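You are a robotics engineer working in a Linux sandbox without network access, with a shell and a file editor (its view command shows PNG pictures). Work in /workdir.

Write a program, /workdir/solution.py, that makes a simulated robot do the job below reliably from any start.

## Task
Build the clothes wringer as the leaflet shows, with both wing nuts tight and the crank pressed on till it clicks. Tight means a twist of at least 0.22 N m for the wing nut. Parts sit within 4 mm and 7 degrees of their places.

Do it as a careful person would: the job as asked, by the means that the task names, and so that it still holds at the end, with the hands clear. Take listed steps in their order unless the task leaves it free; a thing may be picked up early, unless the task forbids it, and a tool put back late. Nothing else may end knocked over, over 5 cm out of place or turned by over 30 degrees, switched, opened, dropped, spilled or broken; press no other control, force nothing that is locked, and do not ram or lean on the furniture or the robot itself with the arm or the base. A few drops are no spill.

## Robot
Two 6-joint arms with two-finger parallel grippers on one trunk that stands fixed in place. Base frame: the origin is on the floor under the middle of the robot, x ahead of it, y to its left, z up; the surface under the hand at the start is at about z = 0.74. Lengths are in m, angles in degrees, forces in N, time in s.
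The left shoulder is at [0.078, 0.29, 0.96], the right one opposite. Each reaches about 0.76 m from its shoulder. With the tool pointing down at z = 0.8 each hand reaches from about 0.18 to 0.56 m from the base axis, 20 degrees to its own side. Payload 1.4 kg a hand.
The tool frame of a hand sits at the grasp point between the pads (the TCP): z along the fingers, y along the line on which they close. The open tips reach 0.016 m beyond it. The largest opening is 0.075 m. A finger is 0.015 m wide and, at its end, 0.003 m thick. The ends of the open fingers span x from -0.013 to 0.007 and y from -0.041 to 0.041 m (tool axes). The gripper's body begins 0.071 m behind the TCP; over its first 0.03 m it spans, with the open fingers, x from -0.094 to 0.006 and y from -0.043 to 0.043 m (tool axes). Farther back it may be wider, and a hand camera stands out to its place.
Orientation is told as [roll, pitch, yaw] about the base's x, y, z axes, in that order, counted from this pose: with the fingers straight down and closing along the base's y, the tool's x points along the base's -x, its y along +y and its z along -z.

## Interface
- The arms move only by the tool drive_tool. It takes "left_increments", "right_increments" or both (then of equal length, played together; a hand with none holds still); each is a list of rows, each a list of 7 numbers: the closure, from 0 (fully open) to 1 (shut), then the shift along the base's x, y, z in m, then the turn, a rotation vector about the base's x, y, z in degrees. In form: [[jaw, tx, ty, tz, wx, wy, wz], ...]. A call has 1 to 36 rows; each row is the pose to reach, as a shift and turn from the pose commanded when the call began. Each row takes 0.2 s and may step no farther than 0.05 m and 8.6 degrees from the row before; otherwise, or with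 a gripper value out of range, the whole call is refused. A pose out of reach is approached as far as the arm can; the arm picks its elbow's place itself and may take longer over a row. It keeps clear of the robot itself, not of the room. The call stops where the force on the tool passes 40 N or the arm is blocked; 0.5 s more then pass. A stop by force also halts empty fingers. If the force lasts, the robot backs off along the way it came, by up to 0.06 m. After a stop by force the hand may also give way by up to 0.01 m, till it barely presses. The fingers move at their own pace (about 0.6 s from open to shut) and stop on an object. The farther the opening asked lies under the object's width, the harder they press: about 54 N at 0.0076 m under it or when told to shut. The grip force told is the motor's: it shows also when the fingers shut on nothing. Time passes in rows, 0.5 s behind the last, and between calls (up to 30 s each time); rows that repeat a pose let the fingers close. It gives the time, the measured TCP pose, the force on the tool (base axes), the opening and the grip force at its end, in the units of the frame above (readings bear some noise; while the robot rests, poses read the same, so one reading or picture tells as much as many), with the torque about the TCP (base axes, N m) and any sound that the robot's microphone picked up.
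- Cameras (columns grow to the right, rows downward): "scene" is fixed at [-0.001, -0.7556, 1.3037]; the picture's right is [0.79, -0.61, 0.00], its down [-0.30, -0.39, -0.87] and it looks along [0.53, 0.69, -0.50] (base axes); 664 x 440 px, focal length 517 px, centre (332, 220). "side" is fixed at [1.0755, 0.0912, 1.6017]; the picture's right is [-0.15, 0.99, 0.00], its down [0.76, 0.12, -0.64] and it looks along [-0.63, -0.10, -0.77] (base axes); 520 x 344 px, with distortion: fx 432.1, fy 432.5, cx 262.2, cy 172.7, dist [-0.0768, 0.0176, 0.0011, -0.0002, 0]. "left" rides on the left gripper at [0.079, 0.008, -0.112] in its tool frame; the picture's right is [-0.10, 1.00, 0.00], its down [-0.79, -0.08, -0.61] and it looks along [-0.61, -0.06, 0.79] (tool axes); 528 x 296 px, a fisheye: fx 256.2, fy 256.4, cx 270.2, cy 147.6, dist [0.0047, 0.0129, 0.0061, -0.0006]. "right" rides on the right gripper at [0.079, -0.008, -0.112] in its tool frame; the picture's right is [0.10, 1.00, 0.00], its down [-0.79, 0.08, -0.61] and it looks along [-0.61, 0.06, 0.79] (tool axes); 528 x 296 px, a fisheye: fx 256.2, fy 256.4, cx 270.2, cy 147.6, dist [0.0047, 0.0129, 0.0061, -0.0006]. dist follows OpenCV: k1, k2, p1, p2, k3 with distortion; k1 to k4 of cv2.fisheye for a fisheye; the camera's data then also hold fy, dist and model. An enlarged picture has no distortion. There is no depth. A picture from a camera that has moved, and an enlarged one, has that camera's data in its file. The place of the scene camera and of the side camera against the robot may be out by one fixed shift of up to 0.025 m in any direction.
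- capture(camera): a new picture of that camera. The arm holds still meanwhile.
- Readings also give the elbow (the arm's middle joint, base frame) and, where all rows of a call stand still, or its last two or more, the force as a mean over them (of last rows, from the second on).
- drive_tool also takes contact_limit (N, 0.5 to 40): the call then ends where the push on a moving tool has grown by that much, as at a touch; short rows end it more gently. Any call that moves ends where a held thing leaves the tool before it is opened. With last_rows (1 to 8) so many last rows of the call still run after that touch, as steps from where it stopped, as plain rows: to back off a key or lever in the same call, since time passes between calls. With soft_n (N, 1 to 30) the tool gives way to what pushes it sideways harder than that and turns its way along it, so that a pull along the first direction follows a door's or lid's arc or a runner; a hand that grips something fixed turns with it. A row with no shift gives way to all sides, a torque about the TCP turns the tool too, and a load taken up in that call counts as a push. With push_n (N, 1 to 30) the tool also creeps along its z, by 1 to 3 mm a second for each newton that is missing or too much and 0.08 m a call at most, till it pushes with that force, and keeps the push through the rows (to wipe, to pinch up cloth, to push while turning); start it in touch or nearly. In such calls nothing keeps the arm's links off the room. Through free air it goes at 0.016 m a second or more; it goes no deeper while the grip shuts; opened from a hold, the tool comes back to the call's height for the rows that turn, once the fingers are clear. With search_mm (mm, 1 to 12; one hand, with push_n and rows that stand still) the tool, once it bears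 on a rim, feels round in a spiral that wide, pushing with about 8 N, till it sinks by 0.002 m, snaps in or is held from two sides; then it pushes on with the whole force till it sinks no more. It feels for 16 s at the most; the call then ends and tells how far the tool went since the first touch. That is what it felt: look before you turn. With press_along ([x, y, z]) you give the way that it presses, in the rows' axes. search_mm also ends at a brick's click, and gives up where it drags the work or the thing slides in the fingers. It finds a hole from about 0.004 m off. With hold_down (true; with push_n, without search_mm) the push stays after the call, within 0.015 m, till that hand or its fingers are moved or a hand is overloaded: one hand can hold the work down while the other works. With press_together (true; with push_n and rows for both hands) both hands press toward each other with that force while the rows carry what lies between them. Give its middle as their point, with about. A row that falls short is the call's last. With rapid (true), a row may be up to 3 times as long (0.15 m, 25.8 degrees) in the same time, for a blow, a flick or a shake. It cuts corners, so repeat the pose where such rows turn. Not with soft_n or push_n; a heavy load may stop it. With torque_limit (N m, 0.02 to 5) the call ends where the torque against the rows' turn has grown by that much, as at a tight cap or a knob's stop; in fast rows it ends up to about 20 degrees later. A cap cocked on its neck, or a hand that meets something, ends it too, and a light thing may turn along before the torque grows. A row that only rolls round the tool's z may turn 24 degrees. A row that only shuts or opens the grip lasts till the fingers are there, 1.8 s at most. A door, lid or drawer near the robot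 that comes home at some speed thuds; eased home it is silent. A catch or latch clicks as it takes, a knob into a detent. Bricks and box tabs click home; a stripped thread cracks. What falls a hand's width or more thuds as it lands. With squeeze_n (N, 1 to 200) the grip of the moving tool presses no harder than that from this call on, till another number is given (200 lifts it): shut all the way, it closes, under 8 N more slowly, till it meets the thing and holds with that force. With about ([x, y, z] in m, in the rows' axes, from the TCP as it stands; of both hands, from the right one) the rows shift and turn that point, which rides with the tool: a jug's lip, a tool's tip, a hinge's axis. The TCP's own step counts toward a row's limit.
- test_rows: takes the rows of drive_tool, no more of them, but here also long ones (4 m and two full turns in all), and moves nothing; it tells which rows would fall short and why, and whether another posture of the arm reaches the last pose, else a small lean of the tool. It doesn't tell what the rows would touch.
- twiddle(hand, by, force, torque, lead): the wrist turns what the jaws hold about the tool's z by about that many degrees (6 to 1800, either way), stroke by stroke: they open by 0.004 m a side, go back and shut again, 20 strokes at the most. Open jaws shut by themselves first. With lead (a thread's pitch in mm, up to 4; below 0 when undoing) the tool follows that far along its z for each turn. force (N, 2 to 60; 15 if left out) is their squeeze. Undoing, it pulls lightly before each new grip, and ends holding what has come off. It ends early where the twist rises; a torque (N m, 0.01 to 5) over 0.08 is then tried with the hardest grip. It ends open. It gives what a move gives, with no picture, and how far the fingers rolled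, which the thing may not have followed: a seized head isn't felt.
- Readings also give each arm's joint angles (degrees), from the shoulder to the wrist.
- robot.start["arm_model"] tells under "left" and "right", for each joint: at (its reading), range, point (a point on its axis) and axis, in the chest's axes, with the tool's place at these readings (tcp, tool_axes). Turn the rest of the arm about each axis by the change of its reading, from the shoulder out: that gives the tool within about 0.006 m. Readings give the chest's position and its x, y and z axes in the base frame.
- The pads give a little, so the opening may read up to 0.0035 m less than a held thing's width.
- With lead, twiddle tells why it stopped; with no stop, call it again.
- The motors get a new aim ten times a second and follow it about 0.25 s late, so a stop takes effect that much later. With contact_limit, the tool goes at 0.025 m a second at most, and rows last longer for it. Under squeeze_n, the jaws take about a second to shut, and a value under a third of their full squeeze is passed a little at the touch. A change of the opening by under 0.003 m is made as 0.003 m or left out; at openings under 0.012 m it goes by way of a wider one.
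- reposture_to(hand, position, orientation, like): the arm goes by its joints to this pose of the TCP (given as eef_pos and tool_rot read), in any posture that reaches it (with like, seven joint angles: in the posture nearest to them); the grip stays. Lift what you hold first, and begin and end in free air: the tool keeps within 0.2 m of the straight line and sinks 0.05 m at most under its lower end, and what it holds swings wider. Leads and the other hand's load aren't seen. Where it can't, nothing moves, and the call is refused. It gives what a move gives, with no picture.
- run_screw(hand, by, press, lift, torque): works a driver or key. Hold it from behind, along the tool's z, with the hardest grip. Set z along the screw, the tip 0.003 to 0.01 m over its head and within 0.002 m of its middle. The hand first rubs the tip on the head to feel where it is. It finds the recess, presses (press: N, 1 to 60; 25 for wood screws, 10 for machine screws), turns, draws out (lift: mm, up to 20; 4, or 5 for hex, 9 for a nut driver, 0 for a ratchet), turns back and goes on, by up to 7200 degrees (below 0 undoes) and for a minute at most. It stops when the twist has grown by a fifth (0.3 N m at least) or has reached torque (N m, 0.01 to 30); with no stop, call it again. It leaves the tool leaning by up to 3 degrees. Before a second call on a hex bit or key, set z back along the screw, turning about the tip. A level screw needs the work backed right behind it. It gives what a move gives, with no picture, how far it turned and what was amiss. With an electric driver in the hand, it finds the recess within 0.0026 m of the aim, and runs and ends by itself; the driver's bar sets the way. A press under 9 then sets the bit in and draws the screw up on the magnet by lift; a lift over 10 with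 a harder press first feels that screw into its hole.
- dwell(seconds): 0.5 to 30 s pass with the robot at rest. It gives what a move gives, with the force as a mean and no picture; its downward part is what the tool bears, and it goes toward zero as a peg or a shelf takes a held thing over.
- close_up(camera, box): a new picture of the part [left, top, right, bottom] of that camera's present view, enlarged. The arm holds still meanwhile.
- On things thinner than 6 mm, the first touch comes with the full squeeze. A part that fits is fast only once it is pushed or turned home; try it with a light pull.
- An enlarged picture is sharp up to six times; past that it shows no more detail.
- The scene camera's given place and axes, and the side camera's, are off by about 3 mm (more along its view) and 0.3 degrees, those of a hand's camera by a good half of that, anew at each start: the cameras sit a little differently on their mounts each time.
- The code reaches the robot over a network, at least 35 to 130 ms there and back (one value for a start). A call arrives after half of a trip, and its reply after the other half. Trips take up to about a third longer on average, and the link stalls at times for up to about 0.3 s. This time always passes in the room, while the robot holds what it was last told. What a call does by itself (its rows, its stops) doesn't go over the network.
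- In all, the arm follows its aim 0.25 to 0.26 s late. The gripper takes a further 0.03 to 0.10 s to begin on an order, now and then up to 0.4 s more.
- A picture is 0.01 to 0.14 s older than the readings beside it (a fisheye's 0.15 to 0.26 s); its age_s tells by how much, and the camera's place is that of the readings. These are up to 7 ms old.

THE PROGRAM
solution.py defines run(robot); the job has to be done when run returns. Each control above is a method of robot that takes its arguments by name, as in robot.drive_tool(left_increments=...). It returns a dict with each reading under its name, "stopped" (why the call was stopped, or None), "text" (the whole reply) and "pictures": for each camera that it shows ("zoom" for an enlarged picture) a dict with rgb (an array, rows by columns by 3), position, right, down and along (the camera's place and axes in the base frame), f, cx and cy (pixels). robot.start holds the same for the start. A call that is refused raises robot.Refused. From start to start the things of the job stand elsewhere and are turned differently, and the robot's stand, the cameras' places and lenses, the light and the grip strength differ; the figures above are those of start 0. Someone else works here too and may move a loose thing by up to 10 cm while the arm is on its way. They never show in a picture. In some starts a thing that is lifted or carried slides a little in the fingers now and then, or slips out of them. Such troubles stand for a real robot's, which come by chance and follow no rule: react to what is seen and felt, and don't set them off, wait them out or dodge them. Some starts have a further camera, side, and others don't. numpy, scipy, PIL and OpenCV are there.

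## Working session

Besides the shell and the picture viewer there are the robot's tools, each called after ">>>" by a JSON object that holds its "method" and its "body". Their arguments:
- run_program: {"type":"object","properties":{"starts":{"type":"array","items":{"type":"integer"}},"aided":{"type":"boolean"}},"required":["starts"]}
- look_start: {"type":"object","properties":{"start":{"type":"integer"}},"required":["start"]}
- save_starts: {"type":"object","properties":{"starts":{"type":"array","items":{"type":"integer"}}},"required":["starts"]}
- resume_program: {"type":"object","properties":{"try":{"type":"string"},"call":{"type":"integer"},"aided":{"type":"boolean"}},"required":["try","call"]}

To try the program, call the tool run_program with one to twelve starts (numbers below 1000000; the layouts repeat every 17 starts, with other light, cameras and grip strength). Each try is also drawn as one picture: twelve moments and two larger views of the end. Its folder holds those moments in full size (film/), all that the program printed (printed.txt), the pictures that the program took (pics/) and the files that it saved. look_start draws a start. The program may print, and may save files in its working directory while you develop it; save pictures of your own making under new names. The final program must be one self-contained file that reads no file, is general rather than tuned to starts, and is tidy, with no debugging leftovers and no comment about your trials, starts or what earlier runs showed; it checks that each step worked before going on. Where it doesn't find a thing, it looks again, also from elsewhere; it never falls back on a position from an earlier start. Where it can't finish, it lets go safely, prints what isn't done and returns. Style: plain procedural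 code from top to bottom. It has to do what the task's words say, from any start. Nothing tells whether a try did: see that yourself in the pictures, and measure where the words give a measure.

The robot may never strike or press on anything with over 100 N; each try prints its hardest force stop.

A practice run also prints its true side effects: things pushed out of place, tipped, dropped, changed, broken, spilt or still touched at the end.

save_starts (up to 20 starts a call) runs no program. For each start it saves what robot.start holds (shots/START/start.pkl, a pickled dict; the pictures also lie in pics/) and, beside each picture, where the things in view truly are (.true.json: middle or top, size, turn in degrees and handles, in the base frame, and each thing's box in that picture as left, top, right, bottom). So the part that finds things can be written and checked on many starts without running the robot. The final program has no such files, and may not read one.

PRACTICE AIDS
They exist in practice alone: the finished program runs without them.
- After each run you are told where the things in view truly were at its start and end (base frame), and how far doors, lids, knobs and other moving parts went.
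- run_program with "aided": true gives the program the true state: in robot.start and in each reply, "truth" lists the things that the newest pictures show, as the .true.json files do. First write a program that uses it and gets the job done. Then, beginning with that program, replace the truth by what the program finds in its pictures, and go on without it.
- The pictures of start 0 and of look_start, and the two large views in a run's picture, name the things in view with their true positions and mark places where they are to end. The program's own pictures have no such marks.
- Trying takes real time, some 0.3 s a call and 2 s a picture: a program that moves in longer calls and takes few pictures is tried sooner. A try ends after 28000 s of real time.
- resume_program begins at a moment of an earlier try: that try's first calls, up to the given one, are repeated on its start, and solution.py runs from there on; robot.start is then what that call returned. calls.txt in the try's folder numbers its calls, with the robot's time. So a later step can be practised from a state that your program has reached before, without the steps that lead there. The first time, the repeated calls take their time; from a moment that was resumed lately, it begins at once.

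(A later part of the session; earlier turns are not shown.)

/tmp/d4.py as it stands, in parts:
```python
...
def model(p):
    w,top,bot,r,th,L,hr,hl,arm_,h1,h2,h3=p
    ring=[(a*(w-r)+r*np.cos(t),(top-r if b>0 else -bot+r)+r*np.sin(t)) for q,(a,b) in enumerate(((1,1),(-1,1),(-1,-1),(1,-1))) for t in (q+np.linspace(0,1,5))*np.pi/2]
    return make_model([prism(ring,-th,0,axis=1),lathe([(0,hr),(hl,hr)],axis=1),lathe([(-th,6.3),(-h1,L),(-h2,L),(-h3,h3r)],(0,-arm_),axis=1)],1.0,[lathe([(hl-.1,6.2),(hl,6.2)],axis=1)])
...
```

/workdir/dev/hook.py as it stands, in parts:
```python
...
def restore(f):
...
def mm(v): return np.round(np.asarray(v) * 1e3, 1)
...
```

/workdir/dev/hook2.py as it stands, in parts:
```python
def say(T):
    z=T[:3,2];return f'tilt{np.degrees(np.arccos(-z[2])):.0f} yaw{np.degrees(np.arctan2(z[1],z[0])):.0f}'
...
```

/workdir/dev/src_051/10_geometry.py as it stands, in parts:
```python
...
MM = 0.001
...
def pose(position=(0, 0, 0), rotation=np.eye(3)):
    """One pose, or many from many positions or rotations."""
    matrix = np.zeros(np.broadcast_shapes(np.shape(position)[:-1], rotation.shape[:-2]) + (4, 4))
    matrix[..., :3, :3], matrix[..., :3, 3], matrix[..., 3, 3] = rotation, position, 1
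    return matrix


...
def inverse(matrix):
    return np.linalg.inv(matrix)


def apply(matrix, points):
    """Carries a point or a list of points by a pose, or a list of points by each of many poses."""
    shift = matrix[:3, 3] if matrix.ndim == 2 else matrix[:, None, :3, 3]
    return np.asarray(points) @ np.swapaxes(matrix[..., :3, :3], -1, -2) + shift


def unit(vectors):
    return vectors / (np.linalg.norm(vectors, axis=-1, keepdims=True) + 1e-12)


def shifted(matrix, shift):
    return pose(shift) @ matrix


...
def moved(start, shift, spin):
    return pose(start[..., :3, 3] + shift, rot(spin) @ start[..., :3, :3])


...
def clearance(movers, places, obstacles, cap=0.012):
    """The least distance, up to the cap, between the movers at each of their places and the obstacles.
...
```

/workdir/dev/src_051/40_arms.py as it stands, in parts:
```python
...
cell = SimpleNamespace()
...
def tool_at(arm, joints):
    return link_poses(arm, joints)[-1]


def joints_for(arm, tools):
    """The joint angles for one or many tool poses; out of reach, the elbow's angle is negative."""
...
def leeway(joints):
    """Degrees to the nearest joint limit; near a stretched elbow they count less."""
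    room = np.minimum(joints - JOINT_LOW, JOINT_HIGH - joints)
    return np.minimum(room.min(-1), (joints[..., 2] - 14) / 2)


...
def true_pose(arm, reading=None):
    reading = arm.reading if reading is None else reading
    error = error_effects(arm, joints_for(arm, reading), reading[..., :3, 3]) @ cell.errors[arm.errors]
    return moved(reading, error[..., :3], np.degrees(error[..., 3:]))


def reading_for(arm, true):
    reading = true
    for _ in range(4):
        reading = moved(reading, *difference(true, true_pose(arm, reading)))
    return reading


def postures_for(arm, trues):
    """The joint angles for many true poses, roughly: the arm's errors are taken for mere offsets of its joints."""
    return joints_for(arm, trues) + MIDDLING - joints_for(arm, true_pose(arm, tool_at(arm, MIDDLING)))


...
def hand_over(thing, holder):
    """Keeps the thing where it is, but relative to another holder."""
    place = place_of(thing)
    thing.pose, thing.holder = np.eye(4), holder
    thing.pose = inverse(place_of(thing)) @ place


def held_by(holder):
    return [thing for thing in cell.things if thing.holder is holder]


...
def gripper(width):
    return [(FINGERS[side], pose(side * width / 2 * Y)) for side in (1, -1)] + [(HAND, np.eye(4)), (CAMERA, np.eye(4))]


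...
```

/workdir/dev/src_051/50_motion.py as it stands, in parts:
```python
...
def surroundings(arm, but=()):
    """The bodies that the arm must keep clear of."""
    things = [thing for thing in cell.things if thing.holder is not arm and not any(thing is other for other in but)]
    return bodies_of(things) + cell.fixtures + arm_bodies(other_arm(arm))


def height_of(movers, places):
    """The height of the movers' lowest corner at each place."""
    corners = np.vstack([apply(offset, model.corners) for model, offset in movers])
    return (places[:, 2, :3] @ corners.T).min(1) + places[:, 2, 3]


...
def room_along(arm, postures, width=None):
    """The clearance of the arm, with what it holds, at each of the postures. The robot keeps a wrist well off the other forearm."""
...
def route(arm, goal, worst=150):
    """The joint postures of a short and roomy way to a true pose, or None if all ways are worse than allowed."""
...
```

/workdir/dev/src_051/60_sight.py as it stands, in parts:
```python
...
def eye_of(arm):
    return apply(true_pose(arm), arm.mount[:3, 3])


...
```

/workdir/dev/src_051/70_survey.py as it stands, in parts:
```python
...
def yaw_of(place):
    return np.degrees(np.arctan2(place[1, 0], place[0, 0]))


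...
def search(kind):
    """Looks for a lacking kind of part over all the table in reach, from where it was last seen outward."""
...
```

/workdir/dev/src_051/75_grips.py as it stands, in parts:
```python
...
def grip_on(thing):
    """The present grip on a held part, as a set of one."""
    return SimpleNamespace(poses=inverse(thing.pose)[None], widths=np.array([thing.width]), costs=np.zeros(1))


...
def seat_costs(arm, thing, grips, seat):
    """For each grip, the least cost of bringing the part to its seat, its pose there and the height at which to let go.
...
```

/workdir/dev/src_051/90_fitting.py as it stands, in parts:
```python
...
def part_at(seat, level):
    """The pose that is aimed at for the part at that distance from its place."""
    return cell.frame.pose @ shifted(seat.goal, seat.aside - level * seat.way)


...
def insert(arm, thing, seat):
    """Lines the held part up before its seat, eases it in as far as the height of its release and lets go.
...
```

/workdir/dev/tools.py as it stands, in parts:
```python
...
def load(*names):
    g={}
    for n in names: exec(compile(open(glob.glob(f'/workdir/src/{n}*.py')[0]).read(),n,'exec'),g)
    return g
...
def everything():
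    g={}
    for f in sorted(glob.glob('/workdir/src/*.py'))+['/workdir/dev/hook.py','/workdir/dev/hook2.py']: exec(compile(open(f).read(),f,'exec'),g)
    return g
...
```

```bash
cd /workdir; ls runs/052_start92/st | tail -50 | tr '\n' ' '; cat > /tmp/a.py <<'E'
import sys;sys.path.insert(0,'/workdir/dev')
from tools import *
g=everything();globals().update(g)
d=restore('/workdir/runs/052_start92/st/1154.pkl')
arm=cell.arms[1];th=held_by(arm)[0];seat=cell.seats[16]
print('frame',cell.frame.pose[:3,3],yaw_of(cell.frame.pose))
(direct,), (seat.goal,), (seat.height,) = seat_costs(arm, th, grip_on(th), seat)
seat.aside=np.zeros(3)
goal=part_at(seat,seat.mouth+0.018)@inverse(th.pose)
P=route(arm,goal,90)
if P is None: print('1500');P=route(arm,goal,1500)
for j in P[::3]:
    print(mm(apply(true_pose(arm,tool_at(arm,j))@th.pose,th.model.centre)),j.round())
for f in sorted(glob.glob('/workdir/runs/052_start92/st/11[56]*.pkl')):
    d=restore(f);print(f,cell.lost['crank'])
E
python3 /tmp/a.py; python3 - <<'E'
import json,glob
for s in range(17):
    for f in glob.glob(f'/workdir/shots/{s}/pics/*scene.true.json'):
        T=json.load(open(f))['things']
        print(s,[(t['name'],[round(v,3) for v in t.get('centre',t.get('top'))],t.get('size')) for t in T if 'table' in t['name'] or 'frame' in t['name'] or 'bench' in t['name']])
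E
```

```text
1210.pkl 1212.pkl 1214.pkl 1218.pkl 1223.pkl 1224.pkl 1226.pkl 1227.pkl 1231.pkl 1232.pkl 1236.pkl 1241.pkl 1243.pkl 1245.pkl 1247.pkl 1250.pkl 1252.pkl 1254.pkl 1256.pkl 1258.pkl 1260.pkl 1263.pkl 1265.pkl 1267.pkl 1269.pkl 1273.pkl 1275.pkl 1277.pkl 1279.pkl 1281.pkl 1283.pkl 1285.pkl 1287.pkl ck0035.pkl ck0061.pkl ck0094.pkl ck0129.pkl ck0171.pkl ck0205.pkl ck0243.pkl ck0291.pkl ck0393.pkl ck0428.pkl ck0456.pkl ck0487.pkl ck0557.pkl ck0739.pkl ck0923.pkl ck1049.pkl ck1103.pkl frame [ 0.6  -0.04  0.74] -0.2561736395712609
[378.4  87.1 891. ] [ 36.  34. 115. -47.  44.  69.]
[373.7  60.2 895.4] [ 33.  30. 120. -48.  47.  68.]
[368.9  33.3 899.8] [ 29.  27. 124. -48.  51.  67.]
[364.2   6.5 904.2] [ 25.  24. 128. -48.  54.  65.]
[363.6 -14.1 905.5] [ 22.  22. 130. -47.  57.  62.]
[372.1 -22.5 900.7] [ 21.  22. 130. -46.  57.  56.]
[380.5 -31.2 896.3] [ 19.  22. 130. -46.  57.  50.]
[388.6 -40.1 892.1] [ 18.  22. 130. -45.  57.  44.]
[396.6 -49.3 888.1] [ 17.  23. 130. -45.  57.  38.]
[404.4 -58.6 884.5] [ 15.  23. 130. -44.  57.  32.]
[411.8 -68.1 881.1] [ 14.  23. 131. -44.  57.  26.]
[419.  -77.8 878. ] [ 13.  24. 131. -43.  56.  20.]
[425.9 -87.6 875.1] [ 12.  24. 131. -43.  56.  14.]
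[432.5 -97.5 872.5] [ 10.  24. 131. -42.  56.   8.]
[ 438.7 -107.5  870.2] [  9.  24. 131. -42.  56.   2.]
[ 444.5 -117.6  868.1] [  8.  25. 131. -41.  56.  -4.]
[ 450.  -127.6  866.3] [  6.  25. 131. -41.  56. -10.]
[ 455.1 -137.7  864.7] [  5.  25. 131. -40.  56. -16.]
[ 459.7 -147.7  863.2] [  4.  25. 131. -40.  56. -22.]
[ 464.  -157.7  862. ] [  2.  26. 131. -39.  56. -28.]
[ 467.8 -167.6  860.9] [  1.  26. 131. -39.  56. -34.]
[ 471.3 -177.4  860. ] [ -0.  26. 131. -38.  56. -40.]
[ 474.2 -187.1  859.2] [ -2.  27. 131. -38.  56. -46.]
[ 476.8 -196.6  858.5] [ -3.  27. 131. -37.  56. -52.]
[ 479.  -206.   857.9] [ -4.  27. 131. -37.  55. -58.]
[ 480.7 -215.2  857.3] [ -6.  27. 131. -36.  55. -64.]
[ 482.  -224.2  856.8] [ -7.  28. 131. -36.  55. -70.]
[ 482.9 -233.   856.3] [ -8.  28. 131. -35.  55. -76.]
[ 483.4 -241.6  855.8] [-10.  28. 131. -35.  55. -82.]
[ 483.5 -249.9  855.2] [-11.  29. 131. -35.  55. -88.]
[ 483.3 -258.   854.6] [-12.  29. 131. -34.  55. -94.]
[ 482.6 -265.9  853.9] [ -14.   29.  131.  -34.   55. -100.]
[ 481.7 -273.5  853.1] [ -15.   29.  131.  -33.   55. -106.]
[ 504.6 -273.8  843.9] [ -14.   34.  126.  -33.   54. -104.]
[ 527.4 -273.9  834.4] [ -13.   38.  120.  -33.   53. -104.]
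[ 548.6 -273.8  825.4] [ -12.   42.  115.  -32.   53. -103.]
[ 566.8 -273.9  817.8] [ -12.   46.  110.  -31.   52. -102.]
[ 585.  -274.   810.1] [ -11.   49.  105.  -29.   52. -102.]
[ 602.9 -273.9  802.3] [ -11.   52.  100.  -28.   51. -101.]
/workdir/runs/052_start92/st/1154.pkl []
/workdir/runs/052_start92/st/1161.pkl [array([ 0.45, -0.12,  0.87])]
/workdir/runs/052_start92/st/1165.pkl [array([ 0.45, -0.12,  0.87])]
/workdir/runs/052_start92/st/1168.pkl [array([ 0.45, -0.12,  0.87])]
0 [('wringer frame', [0.555, 0.01, 0.843], [0.3, 0.15, 0.206])]
1 [('wringer frame', [0.555, -0.04, 0.843], [0.3, 0.15, 0.206])]
2 [('wringer frame', [0.605, 0.06, 0.843], [0.3, 0.15, 0.206])]
3 [('wringer frame', [0.555, 0.01, 0.843], [0.3, 0.15, 0.206])]
4 [('wringer frame', [0.555, -0.09, 0.843], [0.3, 0.15, 0.206])]
5 [('wringer frame', [0.455, 0.01, 0.843], [0.3, 0.15, 0.206])]
6 [('wringer frame', [0.505, -0.09, 0.843], [0.3, 0.15, 0.206])]
7 [('wringer frame', [0.605, -0.04, 0.843], [0.3, 0.15, 0.206])]
8 [('wringer frame', [0.555, 0.11, 0.843], [0.3, 0.15, 0.206])]
9 [('wringer frame', [0.455, -0.04, 0.843], [0.3, 0.15, 0.206])]
10 [('wringer frame', [0.505, 0.06, 0.843], [0.3, 0.15, 0.206])]
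11 [('wringer frame', [0.555, -0.09, 0.843], [0.3, 0.15, 0.206])]
12 [('wringer frame', [0.505, -0.04, 0.843], [0.3, 0.15, 0.206])]
13 [('wringer frame', [0.505, -0.04, 0.843], [0.3, 0.15, 0.206])]
14 [('wringer frame', [0.455, 0.11, 0.843], [0.3, 0.15, 0.206])]
15 [('wringer frame', [0.505, -0.09, 0.843], [0.3, 0.15, 0.206])]
16 [('wringer frame', [0.555, 0.11, 0.843], [0.3, 0.15, 0.206])]
```

```bash
cd /workdir; python3 - <<'E'
import cv2,numpy as np
ims=[cv2.resize(cv2.imread(f'/workdir/shots/{s}/pics/000_scene.png'),None,fx=1,fy=1) for s in (7,5)]
import glob
print(glob.glob('/workdir/shots/7/pics/*'))
cv2.imwrite('/workdir/v/s.png',np.hstack(ims))
E
```

```text
['/workdir/shots/7/pics/000_scene.png', '/workdir/shots/7/pics/000_left.json', '/workdir/shots/7/pics/000_left.png', '/workdir/shots/7/pics/000_side.true.json', '/workdir/shots/7/pics/000_scene.json', '/workdir/shots/7/pics/000_scene.true.json', '/workdir/shots/7/pics/000_right.true.json', '/workdir/shots/7/pics/000_right.png', '/workdir/shots/7/pics/000_left.true.json', '/workdir/shots/7/pics/000_side.json', '/workdir/shots/7/pics/000_right.json', '/workdir/shots/7/pics/000_side.png']
```

View /workdir/v/s.png

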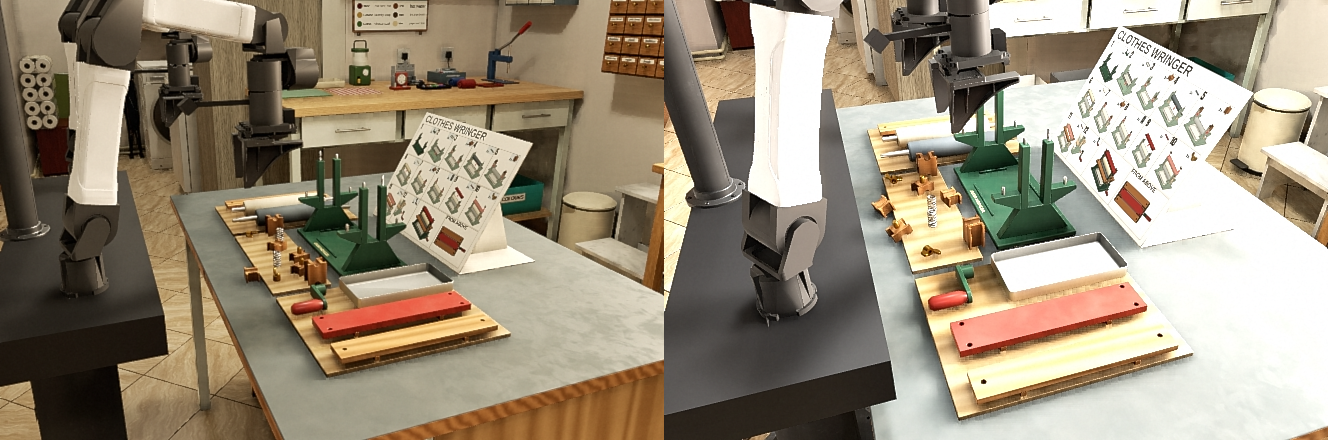

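```bash
cd /workdir; grep -v " fit " runs/052_start85/out.txt | grep -n "bridge" | head -3; grep -v " fit " runs/052_start85/out.txt | awk '/TAKE . bridge/{p=1} p' | cut -c1-140 | head -120
```

```text
201:[457 800s] TAKE r bridge [ -17.5 -361.2   21.9] w56 tilt40 yaw-1 [ 0. 30.  9.]
204:[469 821s] TAKE l bridge [-255.7  -13.8  150.1] w12 tilt45 yaw-30 [-15. -40.   6.]
206:[483 842s] INSERT l bridge [  0.   0. 185.] h1 tilt89 yaw-1
[457 800s] TAKE r bridge [ -17.5 -361.2   21.9] w56 tilt40 yaw-1 [ 0. 30.  9.]
[465 812s]  took 55.1  [0.  0.1 1.4] [-0.2  0.   0. ]
[467 814s] PASS [296.3   2.1 886.3] [ 57.99 -15.54 140.  ] tilt57 yaw100
[469 821s] TAKE l bridge [-255.7  -13.8  150.1] w12 tilt45 yaw-30 [-15. -40.   6.]
[478 834s]  took 11.9  [ 1.2 -2.2  0. ] [0.  0.  0.5]
[483 842s] INSERT l bridge [  0.   0. 185.] h1 tilt89 yaw-1
[486 846s]  M l   L39 [ -1.1  -2.7 222.9] [ 0.1  0.3 -0.5] v [3.5 3.9]  F [0. 0. 0.]
[487 855s]  post r True [-159.9 -272.2  292.2]
[488 855s]  M r   L39 [  0.6  -6.1 219.9] [0.9 0.7 0.5] v [2.4 2.3]  F [-0.  0. -0.]
[490 855s]  M r   L39 [  1.1  -7.8 219.6] [ 0.7  1.1 -0. ] v [1.4 1.5]  F [-0.  0. -0.]
[491 864s]  post r True [-194.3 -193.3  382.1]
[492 864s]  M r  NOFRAME L39 [  1.2  -6.  218.8] [0.8 1.  0.1] v [1.3 1.3]  F [-0.  0. -0.]
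[494 864s]  M r   L39 [  0.1   1.1 218.7] [ 0.8  1.7 -0.8] v [2.3 1.4]  F [-0.  0. -0.]
[495 873s]  post r True [ -74.9 -266.3  383.5]
[496 873s]  M r   L39 [ -1.5   0.9 219. ] [ 0.9  2.1 -0.7] v [1.5 1.2]  F [-1.  0. -0.]
[497 873s]  M r  NOFRAME L39 [ -1.7   0.9 219.3] [ 1.   2.3 -0.6] v [1.3 1.2]  F [-1.  0. -0.]
[498 877s]  settle l [ 0.1 -0.7 -0.7] [ 0.2 -0.  -0.3]
[500 877s]  M lr  NOFRAME L25 [  0.5  -0.3 208.8] [ 0.3 -0.3 -0.2] v [1.3 1.3]  F [ 0. -0. -0.]
[501 880s]  settle l [-0.1  0.1 -0.6] [ 0.2 -0.1  0. ]
[503 880s]  M lr  NOFRAME L25 [ -0.2   0.2 209.3] [ 0.2 -0.1  0.1] v [1.3 1.3]  F [-0. -0.  1.]
[506 884s]  M lr   L11 [  0.4   0.2 207.6] [-0.7 -1.9  0. ] v [1.2 1.2]  F [-1. -1.  2.]
[506 884s]  RUB 2.0
[511 901s]  M lr   L11 [  0.4  -1.7 203.9] [-0.8 -0.9 -0.5] v [1.2 1.2]  F [ 3. -0.  1.]
[511 901s]  RUB 3.5
[516 916s]  M lr   L11 [ -0.6  -0.9 203.4] [-0.6 -1.2 -0.4] v [1.3 1.3]  F [2. 1. 1.]
[516 916s]  RUB 5.0
[521 933s]  M lr   L11 [ -1.6  -0.9 198.6] [-0.2 -0.4 -0.4] v [1.3 1.3]  F [-2.  1. -1.]
[526 940s]  M lr   L0 [ -2.8   1.3 189.6] [-1.1  1.8 -1.4] v [1.  1.4]  F 
[526 940s]  sits False [[0.3, 1.7, 2.9], [-5.8, 0.8, 6.4]]
[530 958s]  post l True [-55.8 198.2 434.9]
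[533 958s]  M l   L0 [ -4.5   0.9 189.9] [-2.8  2.3 -2.5] v [1.8 1.8]  F 
[533 958s]  sits False [[0.9, 1.6, -0.6], [-9.9, 0.3, 10.5]]
[534 966s]  post l True [-82.5  88.1 481.2]
[537 966s]  M l   L0 [ -2.9   1.1 186.5] [-2.9  0.  -2.8] v [1.3 1. ]  F 
[537 966s]  sits False [[3.2, 1.8, -4.9], [-8.9, 0.4, 7.9]]
[540 982s]  post r True [ -61.  -104.5  481.6]
[543 982s]  M r   L0 [ -4.5  -0.4 189.4] [-1.2  3.2 -2.3] v [0.8 0.9]  F 
[543 982s]  sits False [[0.6, 0.3, 2.8], [-9.6, -1.1, 6.1]]
bridge: the bridge sits amiss
[543 982s] RECOVER
[548 1001s] TAKE r bridge [ -5.7   0.  202. ] w56 tilt72 yaw83 [  0. -30.   9.]
bridge: the bridge is not where it was
[552 1008s] RECOVER
[556 1014s] SEARCH bridge
bridge: a bridge is missing
[612 1165s] RECOVER
[618 1184s]  post l True [-137.7  239.3  345.1]
[621 1184s]  M l   L0 [ -3.6  -1.1 188.9] [-1.8  1.4 -2.4] v [0.9 0.9]  F 
[621 1184s]  sits False [[1.6, -0.4, 0.3], [-8.9, -1.8, 7.4]]
[622 1195s]  post l True [-49.6 199.7 427.6]
[625 1195s]  M l   L0 [ -4.5   2.  189.2] [-2.8  2.8 -2.5] v [2.8 2.8]  F 
[625 1195s]  sits False [[0.9, 2.7, -1.1], [-9.8, 1.4, 9.5]]
[629 1213s]  post r True [-125.7 -215.4  480.9]
[632 1213s]  M r   L0 [ -3.9   0.7 188.7] [-1.1  2.1 -1.9] v [0.9 1. ]  F 
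[632 1213s]  sits False [[0.2, 1.3, 2.0], [-8.1, 0.1, 5.4]]
bridge: the bridge sits amiss
[632 1213s] RECOVER
[637 1235s] TAKE r bridge [ -4.7   0.7 196.6] w12 tilt89 yaw-2 [15.  0.  6.]
[646 1250s]  took 11.6  [2.2 0.3 0. ] [ 0.   0.  -0.2]
bridge: the right arm fell short of its goal
Giving up: the bridge could not be fitted
[650 1255s] PUT_AWAY
[651 1266s] STOPPED stopped in row 36 (right hand): the arm was blocked; the commanded pose is now the measured one
The right hand is not clear: the right arm was stopped: stopped in row 36 (right hand): the arm was blocked; the commanded pose is now the m
Not done: bridge, wing nut, wing nut, feed board, feed board, crank
[651 1266s] END wall 3033 cpu 467
```

```bash
cd /workdir; python3 - <<'E'
import glob,re
for d in sorted(glob.glob('runs/049_*')+glob.glob('runs/052_*')):
    L=[l for l in open(d+'/out.txt') if ' fit ' not in l]
    out=[];cur=None
    for l in L:
        m=re.search(r'INSERT (.) (bridge|feed board) \[\s*(\S+).*h(\d+) tilt(\d+)',l)
        if m: cur=dict(k=m[2][0]+('' if m[2]=='bridge' else '-+'[float(m[3])>0]),h=m[4],rub='',post=0,set=0,nf=0,sits='');out.append(cur)
        elif 'TAKE' in l or '== CK' in l: cur=None
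        elif cur:
            if 'RUB' in l: cur['rub']+=l.split()[-1][0]
            if ' post ' in l: cur['post']+=1
            if 'settle' in l: cur['set']+=1
            if 'NOFRAME' in l: cur['nf']+=1
            if ' sits ' in l: cur['sits']+='T' if 'True' in l else 'F'
    print(d[5:],' | '.join(f"{c['k']} p{c['post']} s{c['set']} nf{c['nf']} r{c['rub']} {c['sits']}" for c in out))
E
```

```text
049_start61 b p2 s2 nf1 r2 T | f+ p1 s2 nf0 r2 T | f- p1 s2 nf1 r23 T
049_start63 b p1 s3 nf1 r T
049_start66 b p1 s4 nf1 r2 T | f+ p2 s3 nf2 r2 T | f- p2 s1 nf1 r2 FT
049_start69 b p1 s6 nf2 r2 T | f+ p1 s4 nf0 r235 T | f- p1 s3 nf1 r T
049_start70 b p3 s3 nf2 r2 T | f+ p3 s14 nf0 r235235235235235 T | f- p1 s1 nf0 r T
049_start72 b p2 s3 nf0 r T | f+ p3 s3 nf1 r235 T | f- p1 s3 nf2 r T
049_start76 b p1 s1 nf2 r T | f+ p1 s3 nf0 r  | f+ p1 s1 nf0 r T | f- p1 s3 nf1 r T
049_start81 b p1 s6 nf0 r T | f+ p1 s3 nf0 r2 T | f- p1 s2 nf1 r23 T
049_start82 b p2 s1 nf1 r T | f+ p1 s3 nf0 r T | f- p1 s1 nf1 r T
049_start84 b p1 s6 nf2 r2 T | f+ p1 s2 nf0 r2 T | f- p1 s4 nf1 r T
049_start90 b p1 s3 nf1 r T | f+ p2 s1 nf1 r2 T | f- p1 s2 nf0 r T
049_start94 b p2 s6 nf1 r T | f+ p1 s2 nf0 r2 T | f- p1 s6 nf0 r2 T
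052_start102 b p2 s6 nf1 r T | f+ p1 s1 nf0 r T | f- p2 s2 nf3 r T
052_start71 b p2 s1 nf2 r2 T | f+ p1 s4 nf0 r T | f- p1 s2 nf1 r23 T
052_start74 b p1 s5 nf1 r T | f+ p1 s2 nf0 r T | f- p1 s3 nf2 r2 T
052_start75 b p2 s2 nf2 r2 T | f+ p1 s3 nf0 r2 T | f- p1 s2 nf0 r2 T
052_start79 b p1 s6 nf1 r T | f+ p1 s2 nf0 r T | f- p3 s5 nf5 r235 T
052_start80 b p1 s2 nf1 r2 T | f+ p1 s3 nf0 r T | f- p1 s2 nf1 r2 T
052_start83 b p1 s6 nf1 r T | f+ p1 s4 nf0 r T | f- p1 s3 nf1 r T
052_start85 b p6 s2 nf4 r235 FFFFF
052_start88 b p1 s2 nf1 r T
052_start91 b p1 s5 nf3 r T | f+ p1 s2 nf0 r2 T | f- p1 s4 nf0 r T
052_start92 b p2 s3 nf1 r2 T | f+ p3 s2 nf1 r T | f- p2 s1 nf1 r T
052_start96 b p3 s2 nf3 r T | f+ p1 s2 nf0 r T | f- p2 s1 nf2 r T
```

```bash
cd /workdir; for d in runs/049_* runs/052_*; do echo "== ${d:5} $(grep -E "END" $d/out.txt | cut -c1-14)"; grep -E "^[a-z]" $d/out.txt | cut -c1-110 | uniq -c; done 2>&1 | grep -v "left the tool"; cat src/88_nuts.py
```

```text
== 049_start61 [1200 2224s] E
      2 wing nut: the wing nut is not where it was
      1 feed board: the right arm was stopped: a pose was out of reach
== 049_start63 [772 1415s] EN
      1 wing nut: the wing nut is not where it was
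      7 wing nut: no grip on the wing nut is in reach
== 049_start66 [1115 2137s] E
      1 pinned bearing: the pinned bearing is not where it was
      1 spring: the spring was missed by the fingers, which shut to 0 mm
      1 feed board: the right arm was stopped: a pose was out of reach
== 049_start69 [1231 2201s] E
      1 pinned bearing: the pinned bearing is not where it was
== 049_start70 [1349 2620s] E
      1 bottom bearing: the bottom bearing is not where it was
      2 wing nut: the wing nut is not where it was
== 049_start72 [1278 2361s] E
      1 grey roller: the grey roller has slipped out of the fingers
      1 feed board: the feed board has slipped out of the fingers
      1 feed board: the right arm was stopped: a pose was out of reach
      1 crank: the crank sits amiss
      1 crank: the right arm fell short of its goal
== 049_start76 [1179 2213s] E
      1 pinned bearing: the pinned bearing is not where it was
      1 wing nut: the left arm was stopped: stopped in row 2 (left hand): the force on the tool passed its limit at 51
      1 wing nut: the wing nut has slipped out of the fingers
      1 feed board: the feed board has shifted in the fingers
      1 feed board: the left arm was stopped: a pose was out of reach
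== 049_start81 [1227 2256s] E
      1 bottom bearing: the bottom bearing is not where it was
      1 wing nut: the wing nut is not seen in the hand
      1 feed board: the feed board has slipped out of the fingers
      1 feed board: the feed board is not seen in the hand
== 049_start82 [1065 1993s] E
      1 pinned bearing: the pinned bearing is not where it was
== 049_start84 [1141 2031s] E
      1 feed board: the feed board is not where it was
== 049_start90 [1139 2196s] E
      1 wing nut: the wing nut is not where it was
      1 wing nut: the wing nut is not seen in the hand
== 049_start94 [1210 2285s] E
      1 bottom bearing: the bottom bearing was missed by the fingers, which shut to 0 mm
      1 spring: the spring is not where it was
      1 wing nut: the wing nut is not seen in the hand
== 052_start102 [1230 2254s] E
      1 pinned bearing: the pinned bearing sits amiss
      2 crank: the crank did not click
== 052_start71 [1176 2202s] E
      1 pinned bearing: the pinned bearing sits amiss
      1 wing nut: the wing nut has slipped out of the fingers
== 052_start74 [1119 2126s] E
      1 tall bearing: the tall bearing is not where it was
== 052_start75 [1148 2117s] E
      1 wing nut: the wing nut is not where it was
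      1 feed board: the feed board is not seen in the hand
== 052_start79 [1294 2440s] E
      1 bridge: the bridge is not where it was
      1 bridge: the bridge is not seen in the hand
      1 crank: the crank is not where it was
== 052_start80 [1093 1996s] E
== 052_start83 [1194 2237s] E
      3 wing nut: the frame is not seen where it was
== 052_start85 [651 1266s] EN
      1 bridge: the bridge sits amiss
      1 bridge: the bridge is not where it was
      1 bridge: a bridge is missing
      1 bridge: the bridge sits amiss
      1 bridge: the right arm fell short of its goal
== 052_start88 [723 1296s] EN
      8 wing nut: the right arm was stopped: a pose was out of reach
== 052_start91 [1232 2483s] E
      1 drip pan: the drip pan has slipped out of the fingers
      1 spring: the spring was missed by the fingers, which shut to 0 mm
      1 spring: the spring is not where it was
== 052_start92 [1290 2775s] E
      3 pinned bearing: the pinned bearing is not where it was
      1 feed board: the feed board has slipped out of the fingers
      1 feed board: the feed board is not seen in the hand
      1 feed board: the feed board was missed by the fingers, which shut to 0 mm
      1 crank: the crank has slipped out of the fingers
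      1 crank: a crank is missing
      1 crank: the crank is not in its seat
      1 crank: a crank is missing
== 052_start96 [1166 2154s] E
      1 wing nut: the wing nut is not where it was
      1 wing nut: the wing nut has slipped out of the fingers


# ---------------------------------------------------------------- turning the wing nuts
# The studs are out of reach for an upright hand, so a nearly level hand swings about them in quarter turns.
# It holds the nut by the wings' ends and along the wings by turns.

PITCH = MM
TIGHT = 0.37
SWING_OPENING = 0.052


def swing_pose(nut, heading):
    """The tool's pose for holding a nut on its stud, for one heading of the hand or many."""
    return pose(place_of(nut)[:3, 3], rot(Z, heading)) @ tool_pose((2 * MM, 0, 14.5 * MM), 70)


def heading_of(arm):
    along = true_pose(arm)[:3, 2]
    return np.degrees(np.arctan2(along[1], along[0]))


def swing_end(arm, nut):
    """The heading at which the strokes end, so that they lie in the middle of the hand's room."""
    headings = np.arange(-120, 121, 5)
    tools = swing_pose(nut, headings)
    free = reach_costs(arm, tools, [pose(0.03 * Z)]) < 1.5
    free &= clearance(gripper(SWING_OPENING)[2:], tools, surroundings(arm), 0.02) > 0.012
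    if free.sum() < 20:
        raise RuntimeError('there is no room to turn the wing nut')
    return max(headings[free].min(), headings[free].mean() - 50)


def swing(arm, nut, heading, **options):
    start = heading_of(arm)
    return work(arm, swing_pose(nut, np.linspace(start, heading, int(abs(heading - start) / 7.2) + 2))[1:], **options)


def look_at_nut(arm, nut, doubt):
    """Measures a nut on its stud, however its wings stand. Tells whether it is there."""
    def evidence(yaw):
        nut.pose = expected @ turn(Z, yaw)
        take_up(nut, doubt, (0.5, 0.5, 10))
        return fit_in(view, nut, cell.doubt).evidence

    view, expected = snap(arm, middle_of(nut), 0.045), nut.pose
    evidence(max(range(-90, 90, 30), key=evidence))
    seen = observe(view, nut, 0)
    observe(view, cell.frame, 6, bold=False)
    return seen


def follow_nut(arm, seat, slide):
    """Measures a nut that is known to be on its stud, while the frame may have slid by so much under the hand."""
    nut = seat.part
    nut.pose = pose((*seat.place[:2, 3], nut.pose[2, 3]), rot(Z, yaw_of(nut.pose)))
    cell.doubt[FRAME_ERRORS, FRAME_ERRORS] += spread_of((slide, slide, 0), (0, 0, 100 * slide))
    return look_at_nut(arm, nut, np.array([0.2, 0.2, 0.4]) * MM)


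def stroke(arm, nut, end):
    """Grips the nut and turns it toward a heading, in small steps once it bears. Tells whether it got tight."""
    set_jaws(arm, 0)
    start, width, bearing = heading_of(arm), arm.width, False
    for _ in range(25):
        if bearing:
            stopped = swing(arm, nut, heading_of(arm) - 5)
        else:
            stopped = swing(arm, nut, end, torque_limit=0.25)
        twist = arm.torque[2] * (not stopped)
        bearing = stopped or twist > 0.15
        if twist > TIGHT or heading_of(arm) < end + 4 or arm.width < width - 1.2 * MM:
            break
    turned_by = heading_of(arm) - start
    nut.pose = shifted(nut.pose @ turn(Z, turned_by), turned_by / 360 * PITCH * Z)
    set_jaws(arm, SWING_OPENING)
    return twist > TIGHT


def tighten(seat):
    def next_heading():
        return end + 15 + (yaw_of(place_of(nut)) + 3 - end - 15) % 90

    nut, arm = seat.part, cell.arms[int(seat.place[1, 3] < 0)]
    park(other_arm(arm))
    set_jaws(arm, SWING_OPENING)
    end = swing_end(arm, nut)
    travel(arm, shifted(swing_pose(nut, next_heading()), 0.02 * Z))
    follow_nut(arm, seat, MM)
    glide(arm, swing_pose(nut, next_heading()), pace=0.007)
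    for _ in range(45):
        seen = follow_nut(arm, seat, MM) or follow_nut(arm, seat, 5 * MM)
        if abs(next_heading() - heading_of(arm)) > 3:
            swing(arm, nut, next_heading())
        if not seen or stroke(arm, nut, end):
            break
        swing(arm, nut, next_heading())
    else:
        seen = False
    tight = seen and nut.pose[2, 3] < seat.place[2, 3] + 2 * MM and follow_nut(arm, seat, 4 * MM)
    let_go(arm, SWING_OPENING)
    if not tight:
        raise RuntimeError('the wing nut is not tight')


def start_thread(arm, seat, tool):
    """Gives the held nut its first quarter turn. Tells whether it then withstands a light pull."""
    work(arm, [about(cell.frame.pose @ seat.place, turn(Z, -angle)) @ tool for angle in np.linspace(0, STROKE, 13)[1:]])
    height = arm.reading[2, 3]
    drive(arm, [shifted(arm.command, 0.01 * Z)] * 2, 0.004)
    caught = arm.reading[2, 3] < height + 3 * MM
    if caught:
        drive(arm, [shifted(arm.command, -0.008 * Z)], 0.004)
    return caught
```

```bash
cd /workdir; cat dev/sub.py; grep -n "def screened" -A22 src/*.py | cut -d- -f2- | cut -c1-170; grep -n "def clearance" -A22 src/*.py | cut -d- -f2-| cut -c1-170; grep -n "look_from\|in_lens" src/*.py | cut -c1-190; grep -v " fit " runs/052_start88/out.txt | tail -32 | cut -c1-200
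```

```text
import glob
def sub(p,*pairs):
    p=glob.glob('/workdir/src/'+p+'*')[0] if '/' not in p else p
    s=open(p).read()
    for a,b in pairs:
        assert s.count(a)==1,(a,s.count(a))
        s=s.replace(a,b)
    open(p,'w').write(s)
def redef(p,name,new):
    """replace top-level def name by new text"""
    import re
    p=glob.glob('/workdir/src/'+p+'*')[0];s=open(p).read()
    m=re.search(r'^(@cache\n)?def '+name+r'\(.*?(?=^\n\n\S|\Z)',s,re.S|re.M);assert m,name
    open(p,'w').write(s[:m.start()]+new.strip('\n')+'\n'+s[m.end():])
0.15 * MM):
162-    """Which of the points any of the bodies, a list of (model, pose), hides from the eye."""
163-    result = np.zeros(len(points), bool)
164-    for model, place in bodies:
165-        back = inverse(place)
166-        result[~result] = hidden(model, apply(back, eye), apply(back, points[~result]), margin)
167-    return result
168-
169-
170-def distances(model, points, cap):
171-    """How far points lie from the model, up to the cap, all in the model's frame."""
172-    flat = points.reshape(-1, 3)
173-    result = np.full(len(flat), cap)
174-    near = np.arange(len(flat))
175-    for axis, (low, high) in enumerate(zip(model.boxes[:, 0].min(0), model.boxes[:, 1].max(0))):
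176-        near = near[np.abs(flat[near, axis] - (low + high) / 2) < (high - low) / 2 + cap]
177-    columns = flat[near].T.copy()
178-    for planes, (low, high) in zip(model.solids, model.boxes) if len(near) else ():
179-        inside = near[((columns > low[:, None] - cap) & (columns < high[:, None] + cap)).all(0)]
180-        if len(inside):
181-            result[inside] = np.minimum(result[inside], depth_in(planes, flat[inside]))
182-    return result.reshape(points.shape[:-1])
183-
src/10_geometry.py:185:def clearance(movers, places, obstacles, cap=0.012):
186-    """The least distance, up to the cap, between the movers at each of their places and the obstacles.
187-
188-    Movers and obstacles are lists of (model, pose); the movers' poses are relative to the places.
189-    """
190-    result = np.full(len(places), cap)
191-    for model, offset in movers:
192-        poses = places @ offset
193-        centres = apply(poses, model.centre[None])[:, 0]
194-        for other, place in obstacles:
195-            local = apply(inverse(place), centres)[:, None]
196-            apart = np.maximum(other.boxes[:, 0] - local, local - other.boxes[:, 1]).clip(0)
197-            near = np.flatnonzero((np.linalg.norm(apart, axis=2).min(1) < model.size + cap) & (result > -2 * MM))
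198-            for some in np.array_split(near, len(near) // 300 + 1) if len(near) else ():
199-                relative = inverse(place) @ poses[some]
200-                ours = distances(other, apply(relative, model.outline), cap).min(1)
201-                theirs = distances(model, apply(inverse(relative), other.outline), cap).min(1)
202-                result[some] = np.minimum.reduce([result[some], ours, theirs])
203-    return result
src/60_sight.py:12:def in_lens(arm, point):
src/60_sight.py:23:    middle = in_lens(arm, point)[0].clip(half, np.array(arm.lens['rgb'].shape[1::-1]) - half)
src/60_sight.py:144:def look_from(arm, point, distance, sides, costs=None, avoid=()):
src/70_survey.py:19:    return look_from(arm, middle, 0.36, directions(leans, bearings)) and observe(snap(arm, middle, 0.17), cell.frame, 25)
src/70_survey.py:45:            if look_from(arm, in_frame(0, 0, 0.09), 0.42, directions((45, 55, 35), 180 - arm.side * (bearing + np.array([0, -15, 15])))):
src/70_survey.py:78:    if not look_from(arm, point, distance, directions(leans, 180 - arm.side * (bearing + np.array([0, -20, 20, -45, 45, 80])))):
src/89_crank.py:19:        if look_from(arm, tip, 0.2, directions(leans, bearings)):
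src/90_fitting.py:47:    posted = look_from(arm, *looks, avoid)
src/90_fitting.py:74:        shown = [point for point in points if in_lens(camera, point)[1]
[670 1220s]   swing -70 -19.5 13.2 [ 1.7 -0.1 -2.1] [ 0.01 -0.11 -0.19]
[671 1220s]   swing -24 -22.8 13.2 [10.2 -5.2 -3.6] [0.   0.18 0.4 ]
[675 1227s] == CK wing nut wall 3177 cpu 393
[676 1232s] TAKE r wing nut [-209.2 -145.2   13.9] w11 tilt2 yaw19 [ 1.8 10.6  5.5]
[684 1245s]  took 10.1  [-0.9 -0.2  0. ] [ 0.   0.  -0.1]
[686 1247s] SETDOWN [-199.5  -46.    13.3] tilt62 yaw-38
[692 1259s] SOUND right hand out of reach, approached as far as the arm can: row 3 (row 3: the arm would meet the robot's body; short by 0.004 m and 1.0 degrees)
wing nut: the right arm was stopped: a pose was out of reach
[692 1259s] RECOVER
[696 1263s] SOUND right hand out of reach, approached as far as the arm can: row 1 (row 1: the arm would meet the robot's body; short by 0.011 m and 2.0 degrees)
wing nut: the right arm was stopped: a pose was out of reach
[696 1263s] RECOVER
[700 1267s] SOUND right hand out of reach, approached as far as the arm can: row 1 (row 1: the arm would meet the robot's body; short by 0.006 m and 1.0 degrees)
wing nut: the right arm was stopped: a pose was out of reach
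[700 1267s] RECOVER
[704 1271s] SOUND right hand out of reach, approached as far as the arm can: row 1 (row 1: the arm would meet the robot's body; short by 0.011 m and 2.0 degrees)
wing nut: the right arm was stopped: a pose was out of reach
[704 1271s] RECOVER
[708 1275s] SOUND right hand out of reach, approached as far as the arm can: row 1 (row 1: the arm would meet the robot's body; short by 0.011 m and 2.0 degrees)
wing nut: the right arm was stopped: a pose was out of reach
[708 1275s] RECOVER
[712 1279s] SOUND right hand out of reach, approached as far as the arm can: row 1 (row 1: the arm would meet the robot's body; short by 0.012 m and 3.0 degrees)
wing nut: the right arm was stopped: a pose was out of reach
[712 1279s] RECOVER
[716 1283s] SOUND right hand out of reach, approached as far as the arm can: row 1 (row 1: the arm would meet the robot's body; short by 0.007 m and 1.0 degrees)
wing nut: the right arm was stopped: a pose was out of reach
[716 1283s] RECOVER
[720 1287s] SOUND right hand out of reach, approached as far as the arm can: row 1 (row 1: the arm would meet the robot's body; short by 0.006 m and 1.0 degrees)
wing nut: the right arm was stopped: a pose was out of reach
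Giving up: the wing nut could not be fitted
Not done: wing nut, feed board, feed board, crank
[723 1296s] END wall 3263 cpu 403
```

```bash
cd /workdir; ls runs/052_start88/st | grep -E "^0(68|69|70)" | tr '\n' ' '; cat > /tmp/a.py <<'E'
import sys;sys.path.insert(0,'/workdir/dev')
from tools import *
g=everything();globals().update(g)
d=restore(sorted(glob.glob('/workdir/runs/052_start88/st/068*.pkl'))[-1])
arm=cell.arms[1];th=held_by(arm)[0]
print(cell.frame.pose[:3,3])
# put the arm at the set-down pose
tool=shifted(true_pose(arm),-0.0215*Z)
arm.reading=reading_for(arm,tool);arm.joints=joints_for(arm,arm.reading);hand_over(th,None);arm.width=0.02
tool = true_pose(arm)
print(mm(tool[:3,3]),say(tool),tool[:3,1],mm(eye_of(arm)))
back, options, steps = -tool[:3, 2], [], np.arange(1, 13)
ways = np.array([back, unit(Z + back), Z, unit(Z - X), unit(back - X), -X])
ways -= np.outer(ways @ tool[:3, 1], tool[:3, 1])
for way in unit(ways[np.linalg.norm(ways, axis=1) > 0.6]):
    for rising in (0, 1.2, 2.5):
        run = moved(tool, np.outer(0.008 * steps, way), np.outer(rising * steps, np.cross(back, Z)))
        postures = postures_for(arm, run)
        print(way,rising,'room',mm(room_along(arm, postures)).round().astype(int),'stand',mm(clearance(gripper(arm.width),run,cell.fixtures[:1],.02)).round().astype(int),leeway(postures).round().astype(int)[[0,5,11]])
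for b in surroundings(arm): 
    c=clearance(gripper(arm.width),tool[None],[b],.02)[0]
    if c<.02: print(mm(b[1][:3,3]),mm(c))
print('floor',mm(height_of(gripper(arm.width),tool[None])-cell.table-8*MM))
E
python3 /tmp/a.py
```

```text
0681.pkl 0683.pkl 0686.pkl 0688.pkl [0.55 0.   0.74]
[341.2 -32.  766.5] tilt61 yaw-38 [-0.26  0.43 -0.86] [209.  -32.  816.6]
[-0.69  0.54  0.48] 0 room [  3   7   1  -4 -10 -16 -21 -27 -33 -35 -33 -32] stand [ 10   4  -1  -7 -12 -18 -24 -29 -35 -34 -33 -31] [23 16  1]
[-0.69  0.54  0.48] 1.2 room [  3   6   2  -3  -8 -13 -18 -23 -20 -18 -16 -11] stand [ 10   5   0  -5 -10 -15 -20 -23 -21 -18 -16 -10] [24 23 17]
[-0.69  0.54  0.48] 2.5 room [  3   6   4   0  -5  -9 -13  -9  -6  -3   5  12] stand [ 10   6   2  -3  -7 -11 -13  -9  -5  -2   6  13] [24 25 24]
[-0.62  0.61  0.49] 0 room [  3   7   3  -2  -7 -12 -17 -22 -27 -32 -30 -29] stand [ 10   5   0  -4 -10 -14 -19 -24 -29 -33 -31 -29] [23 15 -1]
[-0.62  0.61  0.49] 1.2 room [  3   7   4   0  -5  -9 -14 -18 -17 -15 -12  -9] stand [ 11   6   2  -3  -7 -12 -16 -20 -17 -16 -13  -9] [24 22 15]
[-0.62  0.61  0.49] 2.5 room [ 3  6  6  2 -2 -5 -8 -4 -3  1  6 12] stand [ 11   7   3   0  -4  -7 -10  -6  -3   1   7  13] [24 24 22]
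[-0.9   0.2   0.37] 0 room [  2   3  -4 -11 -18 -26 -33 -40 -22 -27 -30 -35] stand [  8   1  -6 -14 -21 -28 -35 -43  -3  -5  -7  -8] [23 20 10]
[-0.9   0.2   0.37] 1.2 room [  2   4  -3 -10 -16 -23 -30 -31 -31 -29 -26 -21] stand [  8   2  -5 -12 -19 -25 -32 -31 -30 -29 -25 -20] [24 26 25]
[-0.9   0.2   0.37] 2.5 room [  2   4  -1  -7 -13 -19 -20 -18 -16 -11  -5   2] stand [  9   3  -4  -9 -15 -21 -19 -18 -16 -10  -3   3] [25 28 32]
[-0.89  0.23  0.39] 0 room [  2   4  -4 -11 -18 -25 -32 -40 -45 -26 -29 -34] stand [  8   1  -6 -13 -20 -28 -35 -42  -2  -4  -6  -7] [23 20 10]
[-0.89  0.23  0.39] 1.2 room [  2   4  -2  -9 -16 -22 -29 -30 -30 -28 -25 -20] stand [  8   2  -5 -12 -18 -25 -31 -30 -30 -28 -24 -19] [24 26 24]
[-0.89  0.23  0.39] 2.5 room [  2   5  -1  -7 -12 -18 -19 -17 -15 -10  -4   3] stand [  9   3  -3  -9 -15 -20 -18 -17 -15  -9  -2   4] [25 28 31]
[-0.97 -0.12  0.23] 0 room [  1   2  -5 -13 -21 -28 -20 -25 -28 -33 -39 -42] stand [  8   0  -8 -16 -23 -31  -6  -8 -13 -16 -20 -22] [23 25 19]
[-0.97 -0.12  0.23] 1.2 room [  1   2  -4 -11 -18 -26 -33 -40 -39 -39 -38 -35] stand [  8   1  -7 -14 -21 -28 -35 -39 -38 -38 -37 -34] [24 29 33]
[-0.97 -0.12  0.23] 2.5 room [  1   2  -2  -9 -15 -21 -28 -26 -24 -23 -17 -12] stand [  8   2  -5 -11 -18 -24 -26 -24 -24 -21 -16 -10] [25 31 37]
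[382.3   3.9 739.9] -0.4
[349.1 -40.3 753.6] 2.9
[0. 0. 0.] 15.2
floor [-1.5]
```

```bash
cd /workdir; python3 - <<'E'
import glob,re,numpy as np
for d in sorted(glob.glob('runs/049_*')+glob.glob('runs/052_*')):
    L=[l for l in open(d+'/out.txt') if ' fit ' not in l]
    out=[];cur=None
    for l in L:
        m=re.search(r'INSERT (.) (bridge|feed board) \[\s*(\S+).*h(\d+) tilt(\d+)',l)
        if m: cur=float(m[3]);last=None
        elif 'TAKE' in l or '== CK' in l: cur=None
        elif cur is not None:
            m=re.search(r' M .* L(\d+) \[(.*?)\] \[(.*?)\]',l)
            if m:
                p,t=np.array(m[2].split(),float),np.array(m[3].split(),float)
                if m[1]=='0':
                    out.append(last);cur=None
                else: last=f'{abs(p[0]-cur)+abs(t[2])*2.2:.1f},{p[1]:.1f},L{p[2]-(97 if cur else 185)+abs(t[0])*2.2:.0f}'
    print(d[5:],out)
E
```

```text
049_start61 ['0.8,0.9,L5', '0.7,0.2,L6', '3.0,2.2,L6']
049_start63 ['0.5,0.3,L9']
049_start66 ['1.4,-0.6,L8', '1.7,0.5,L5', '0.5,0.5,L6']
049_start69 ['0.4,0.1,L11', '0.7,-1.6,L7', '0.4,-0.8,L4']
049_start70 ['1.4,0.0,L16', '0.5,-0.3,L10', '2.5,-0.0,L4']
049_start72 ['0.2,0.6,L11', '1.1,-0.3,L10', '0.5,0.1,L5']
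049_start76 ['0.5,0.6,L11', '1.3,0.5,L7', '1.1,-0.3,L4']
049_start81 ['0.5,0.3,L11', '1.5,-0.2,L7', '1.3,-0.5,L6']
049_start82 ['0.9,0.7,L12', '0.4,0.4,L10', '1.1,-0.5,L7']
049_start84 ['0.2,0.3,L10', '0.7,0.2,L6', '1.4,-0.0,L5']
049_start90 ['0.4,0.3,L12', '0.5,0.3,L8', '1.0,0.4,L8']
049_start94 ['0.1,-0.0,L10', '1.3,0.4,L6', '0.4,-0.0,L6']
052_start102 ['0.3,0.6,L8', '0.8,1.0,L7', '0.8,-0.5,L2']
052_start71 ['0.5,0.7,L13', '0.5,0.9,L10', '2.6,-2.7,L3']
052_start74 ['0.8,0.3,L12', '0.1,0.8,L8', '0.1,-0.8,L2']
052_start75 ['0.9,0.4,L15', '0.4,0.4,L8', '1.3,0.0,L4']
052_start79 ['0.5,-0.1,L6', '0.5,0.2,L11', '0.4,0.1,L5']
052_start80 ['0.1,0.0,L11', '0.8,0.3,L9', '0.4,-0.0,L6']
052_start83 ['1.5,1.0,L11', '0.8,0.1,L9', '0.3,0.3,L6']
052_start85 ['2.5,-0.9,L14']
052_start88 ['0.4,0.3,L10']
052_start91 ['1.0,1.1,L12', '1.3,0.6,L8', '0.3,0.7,L4']
052_start92 ['1.1,1.6,L15', '1.0,0.1,L5', '0.6,0.1,L5']
052_start96 ['0.6,0.1,L10', '0.6,-0.7,L6', '1.3,0.4,L3']
```

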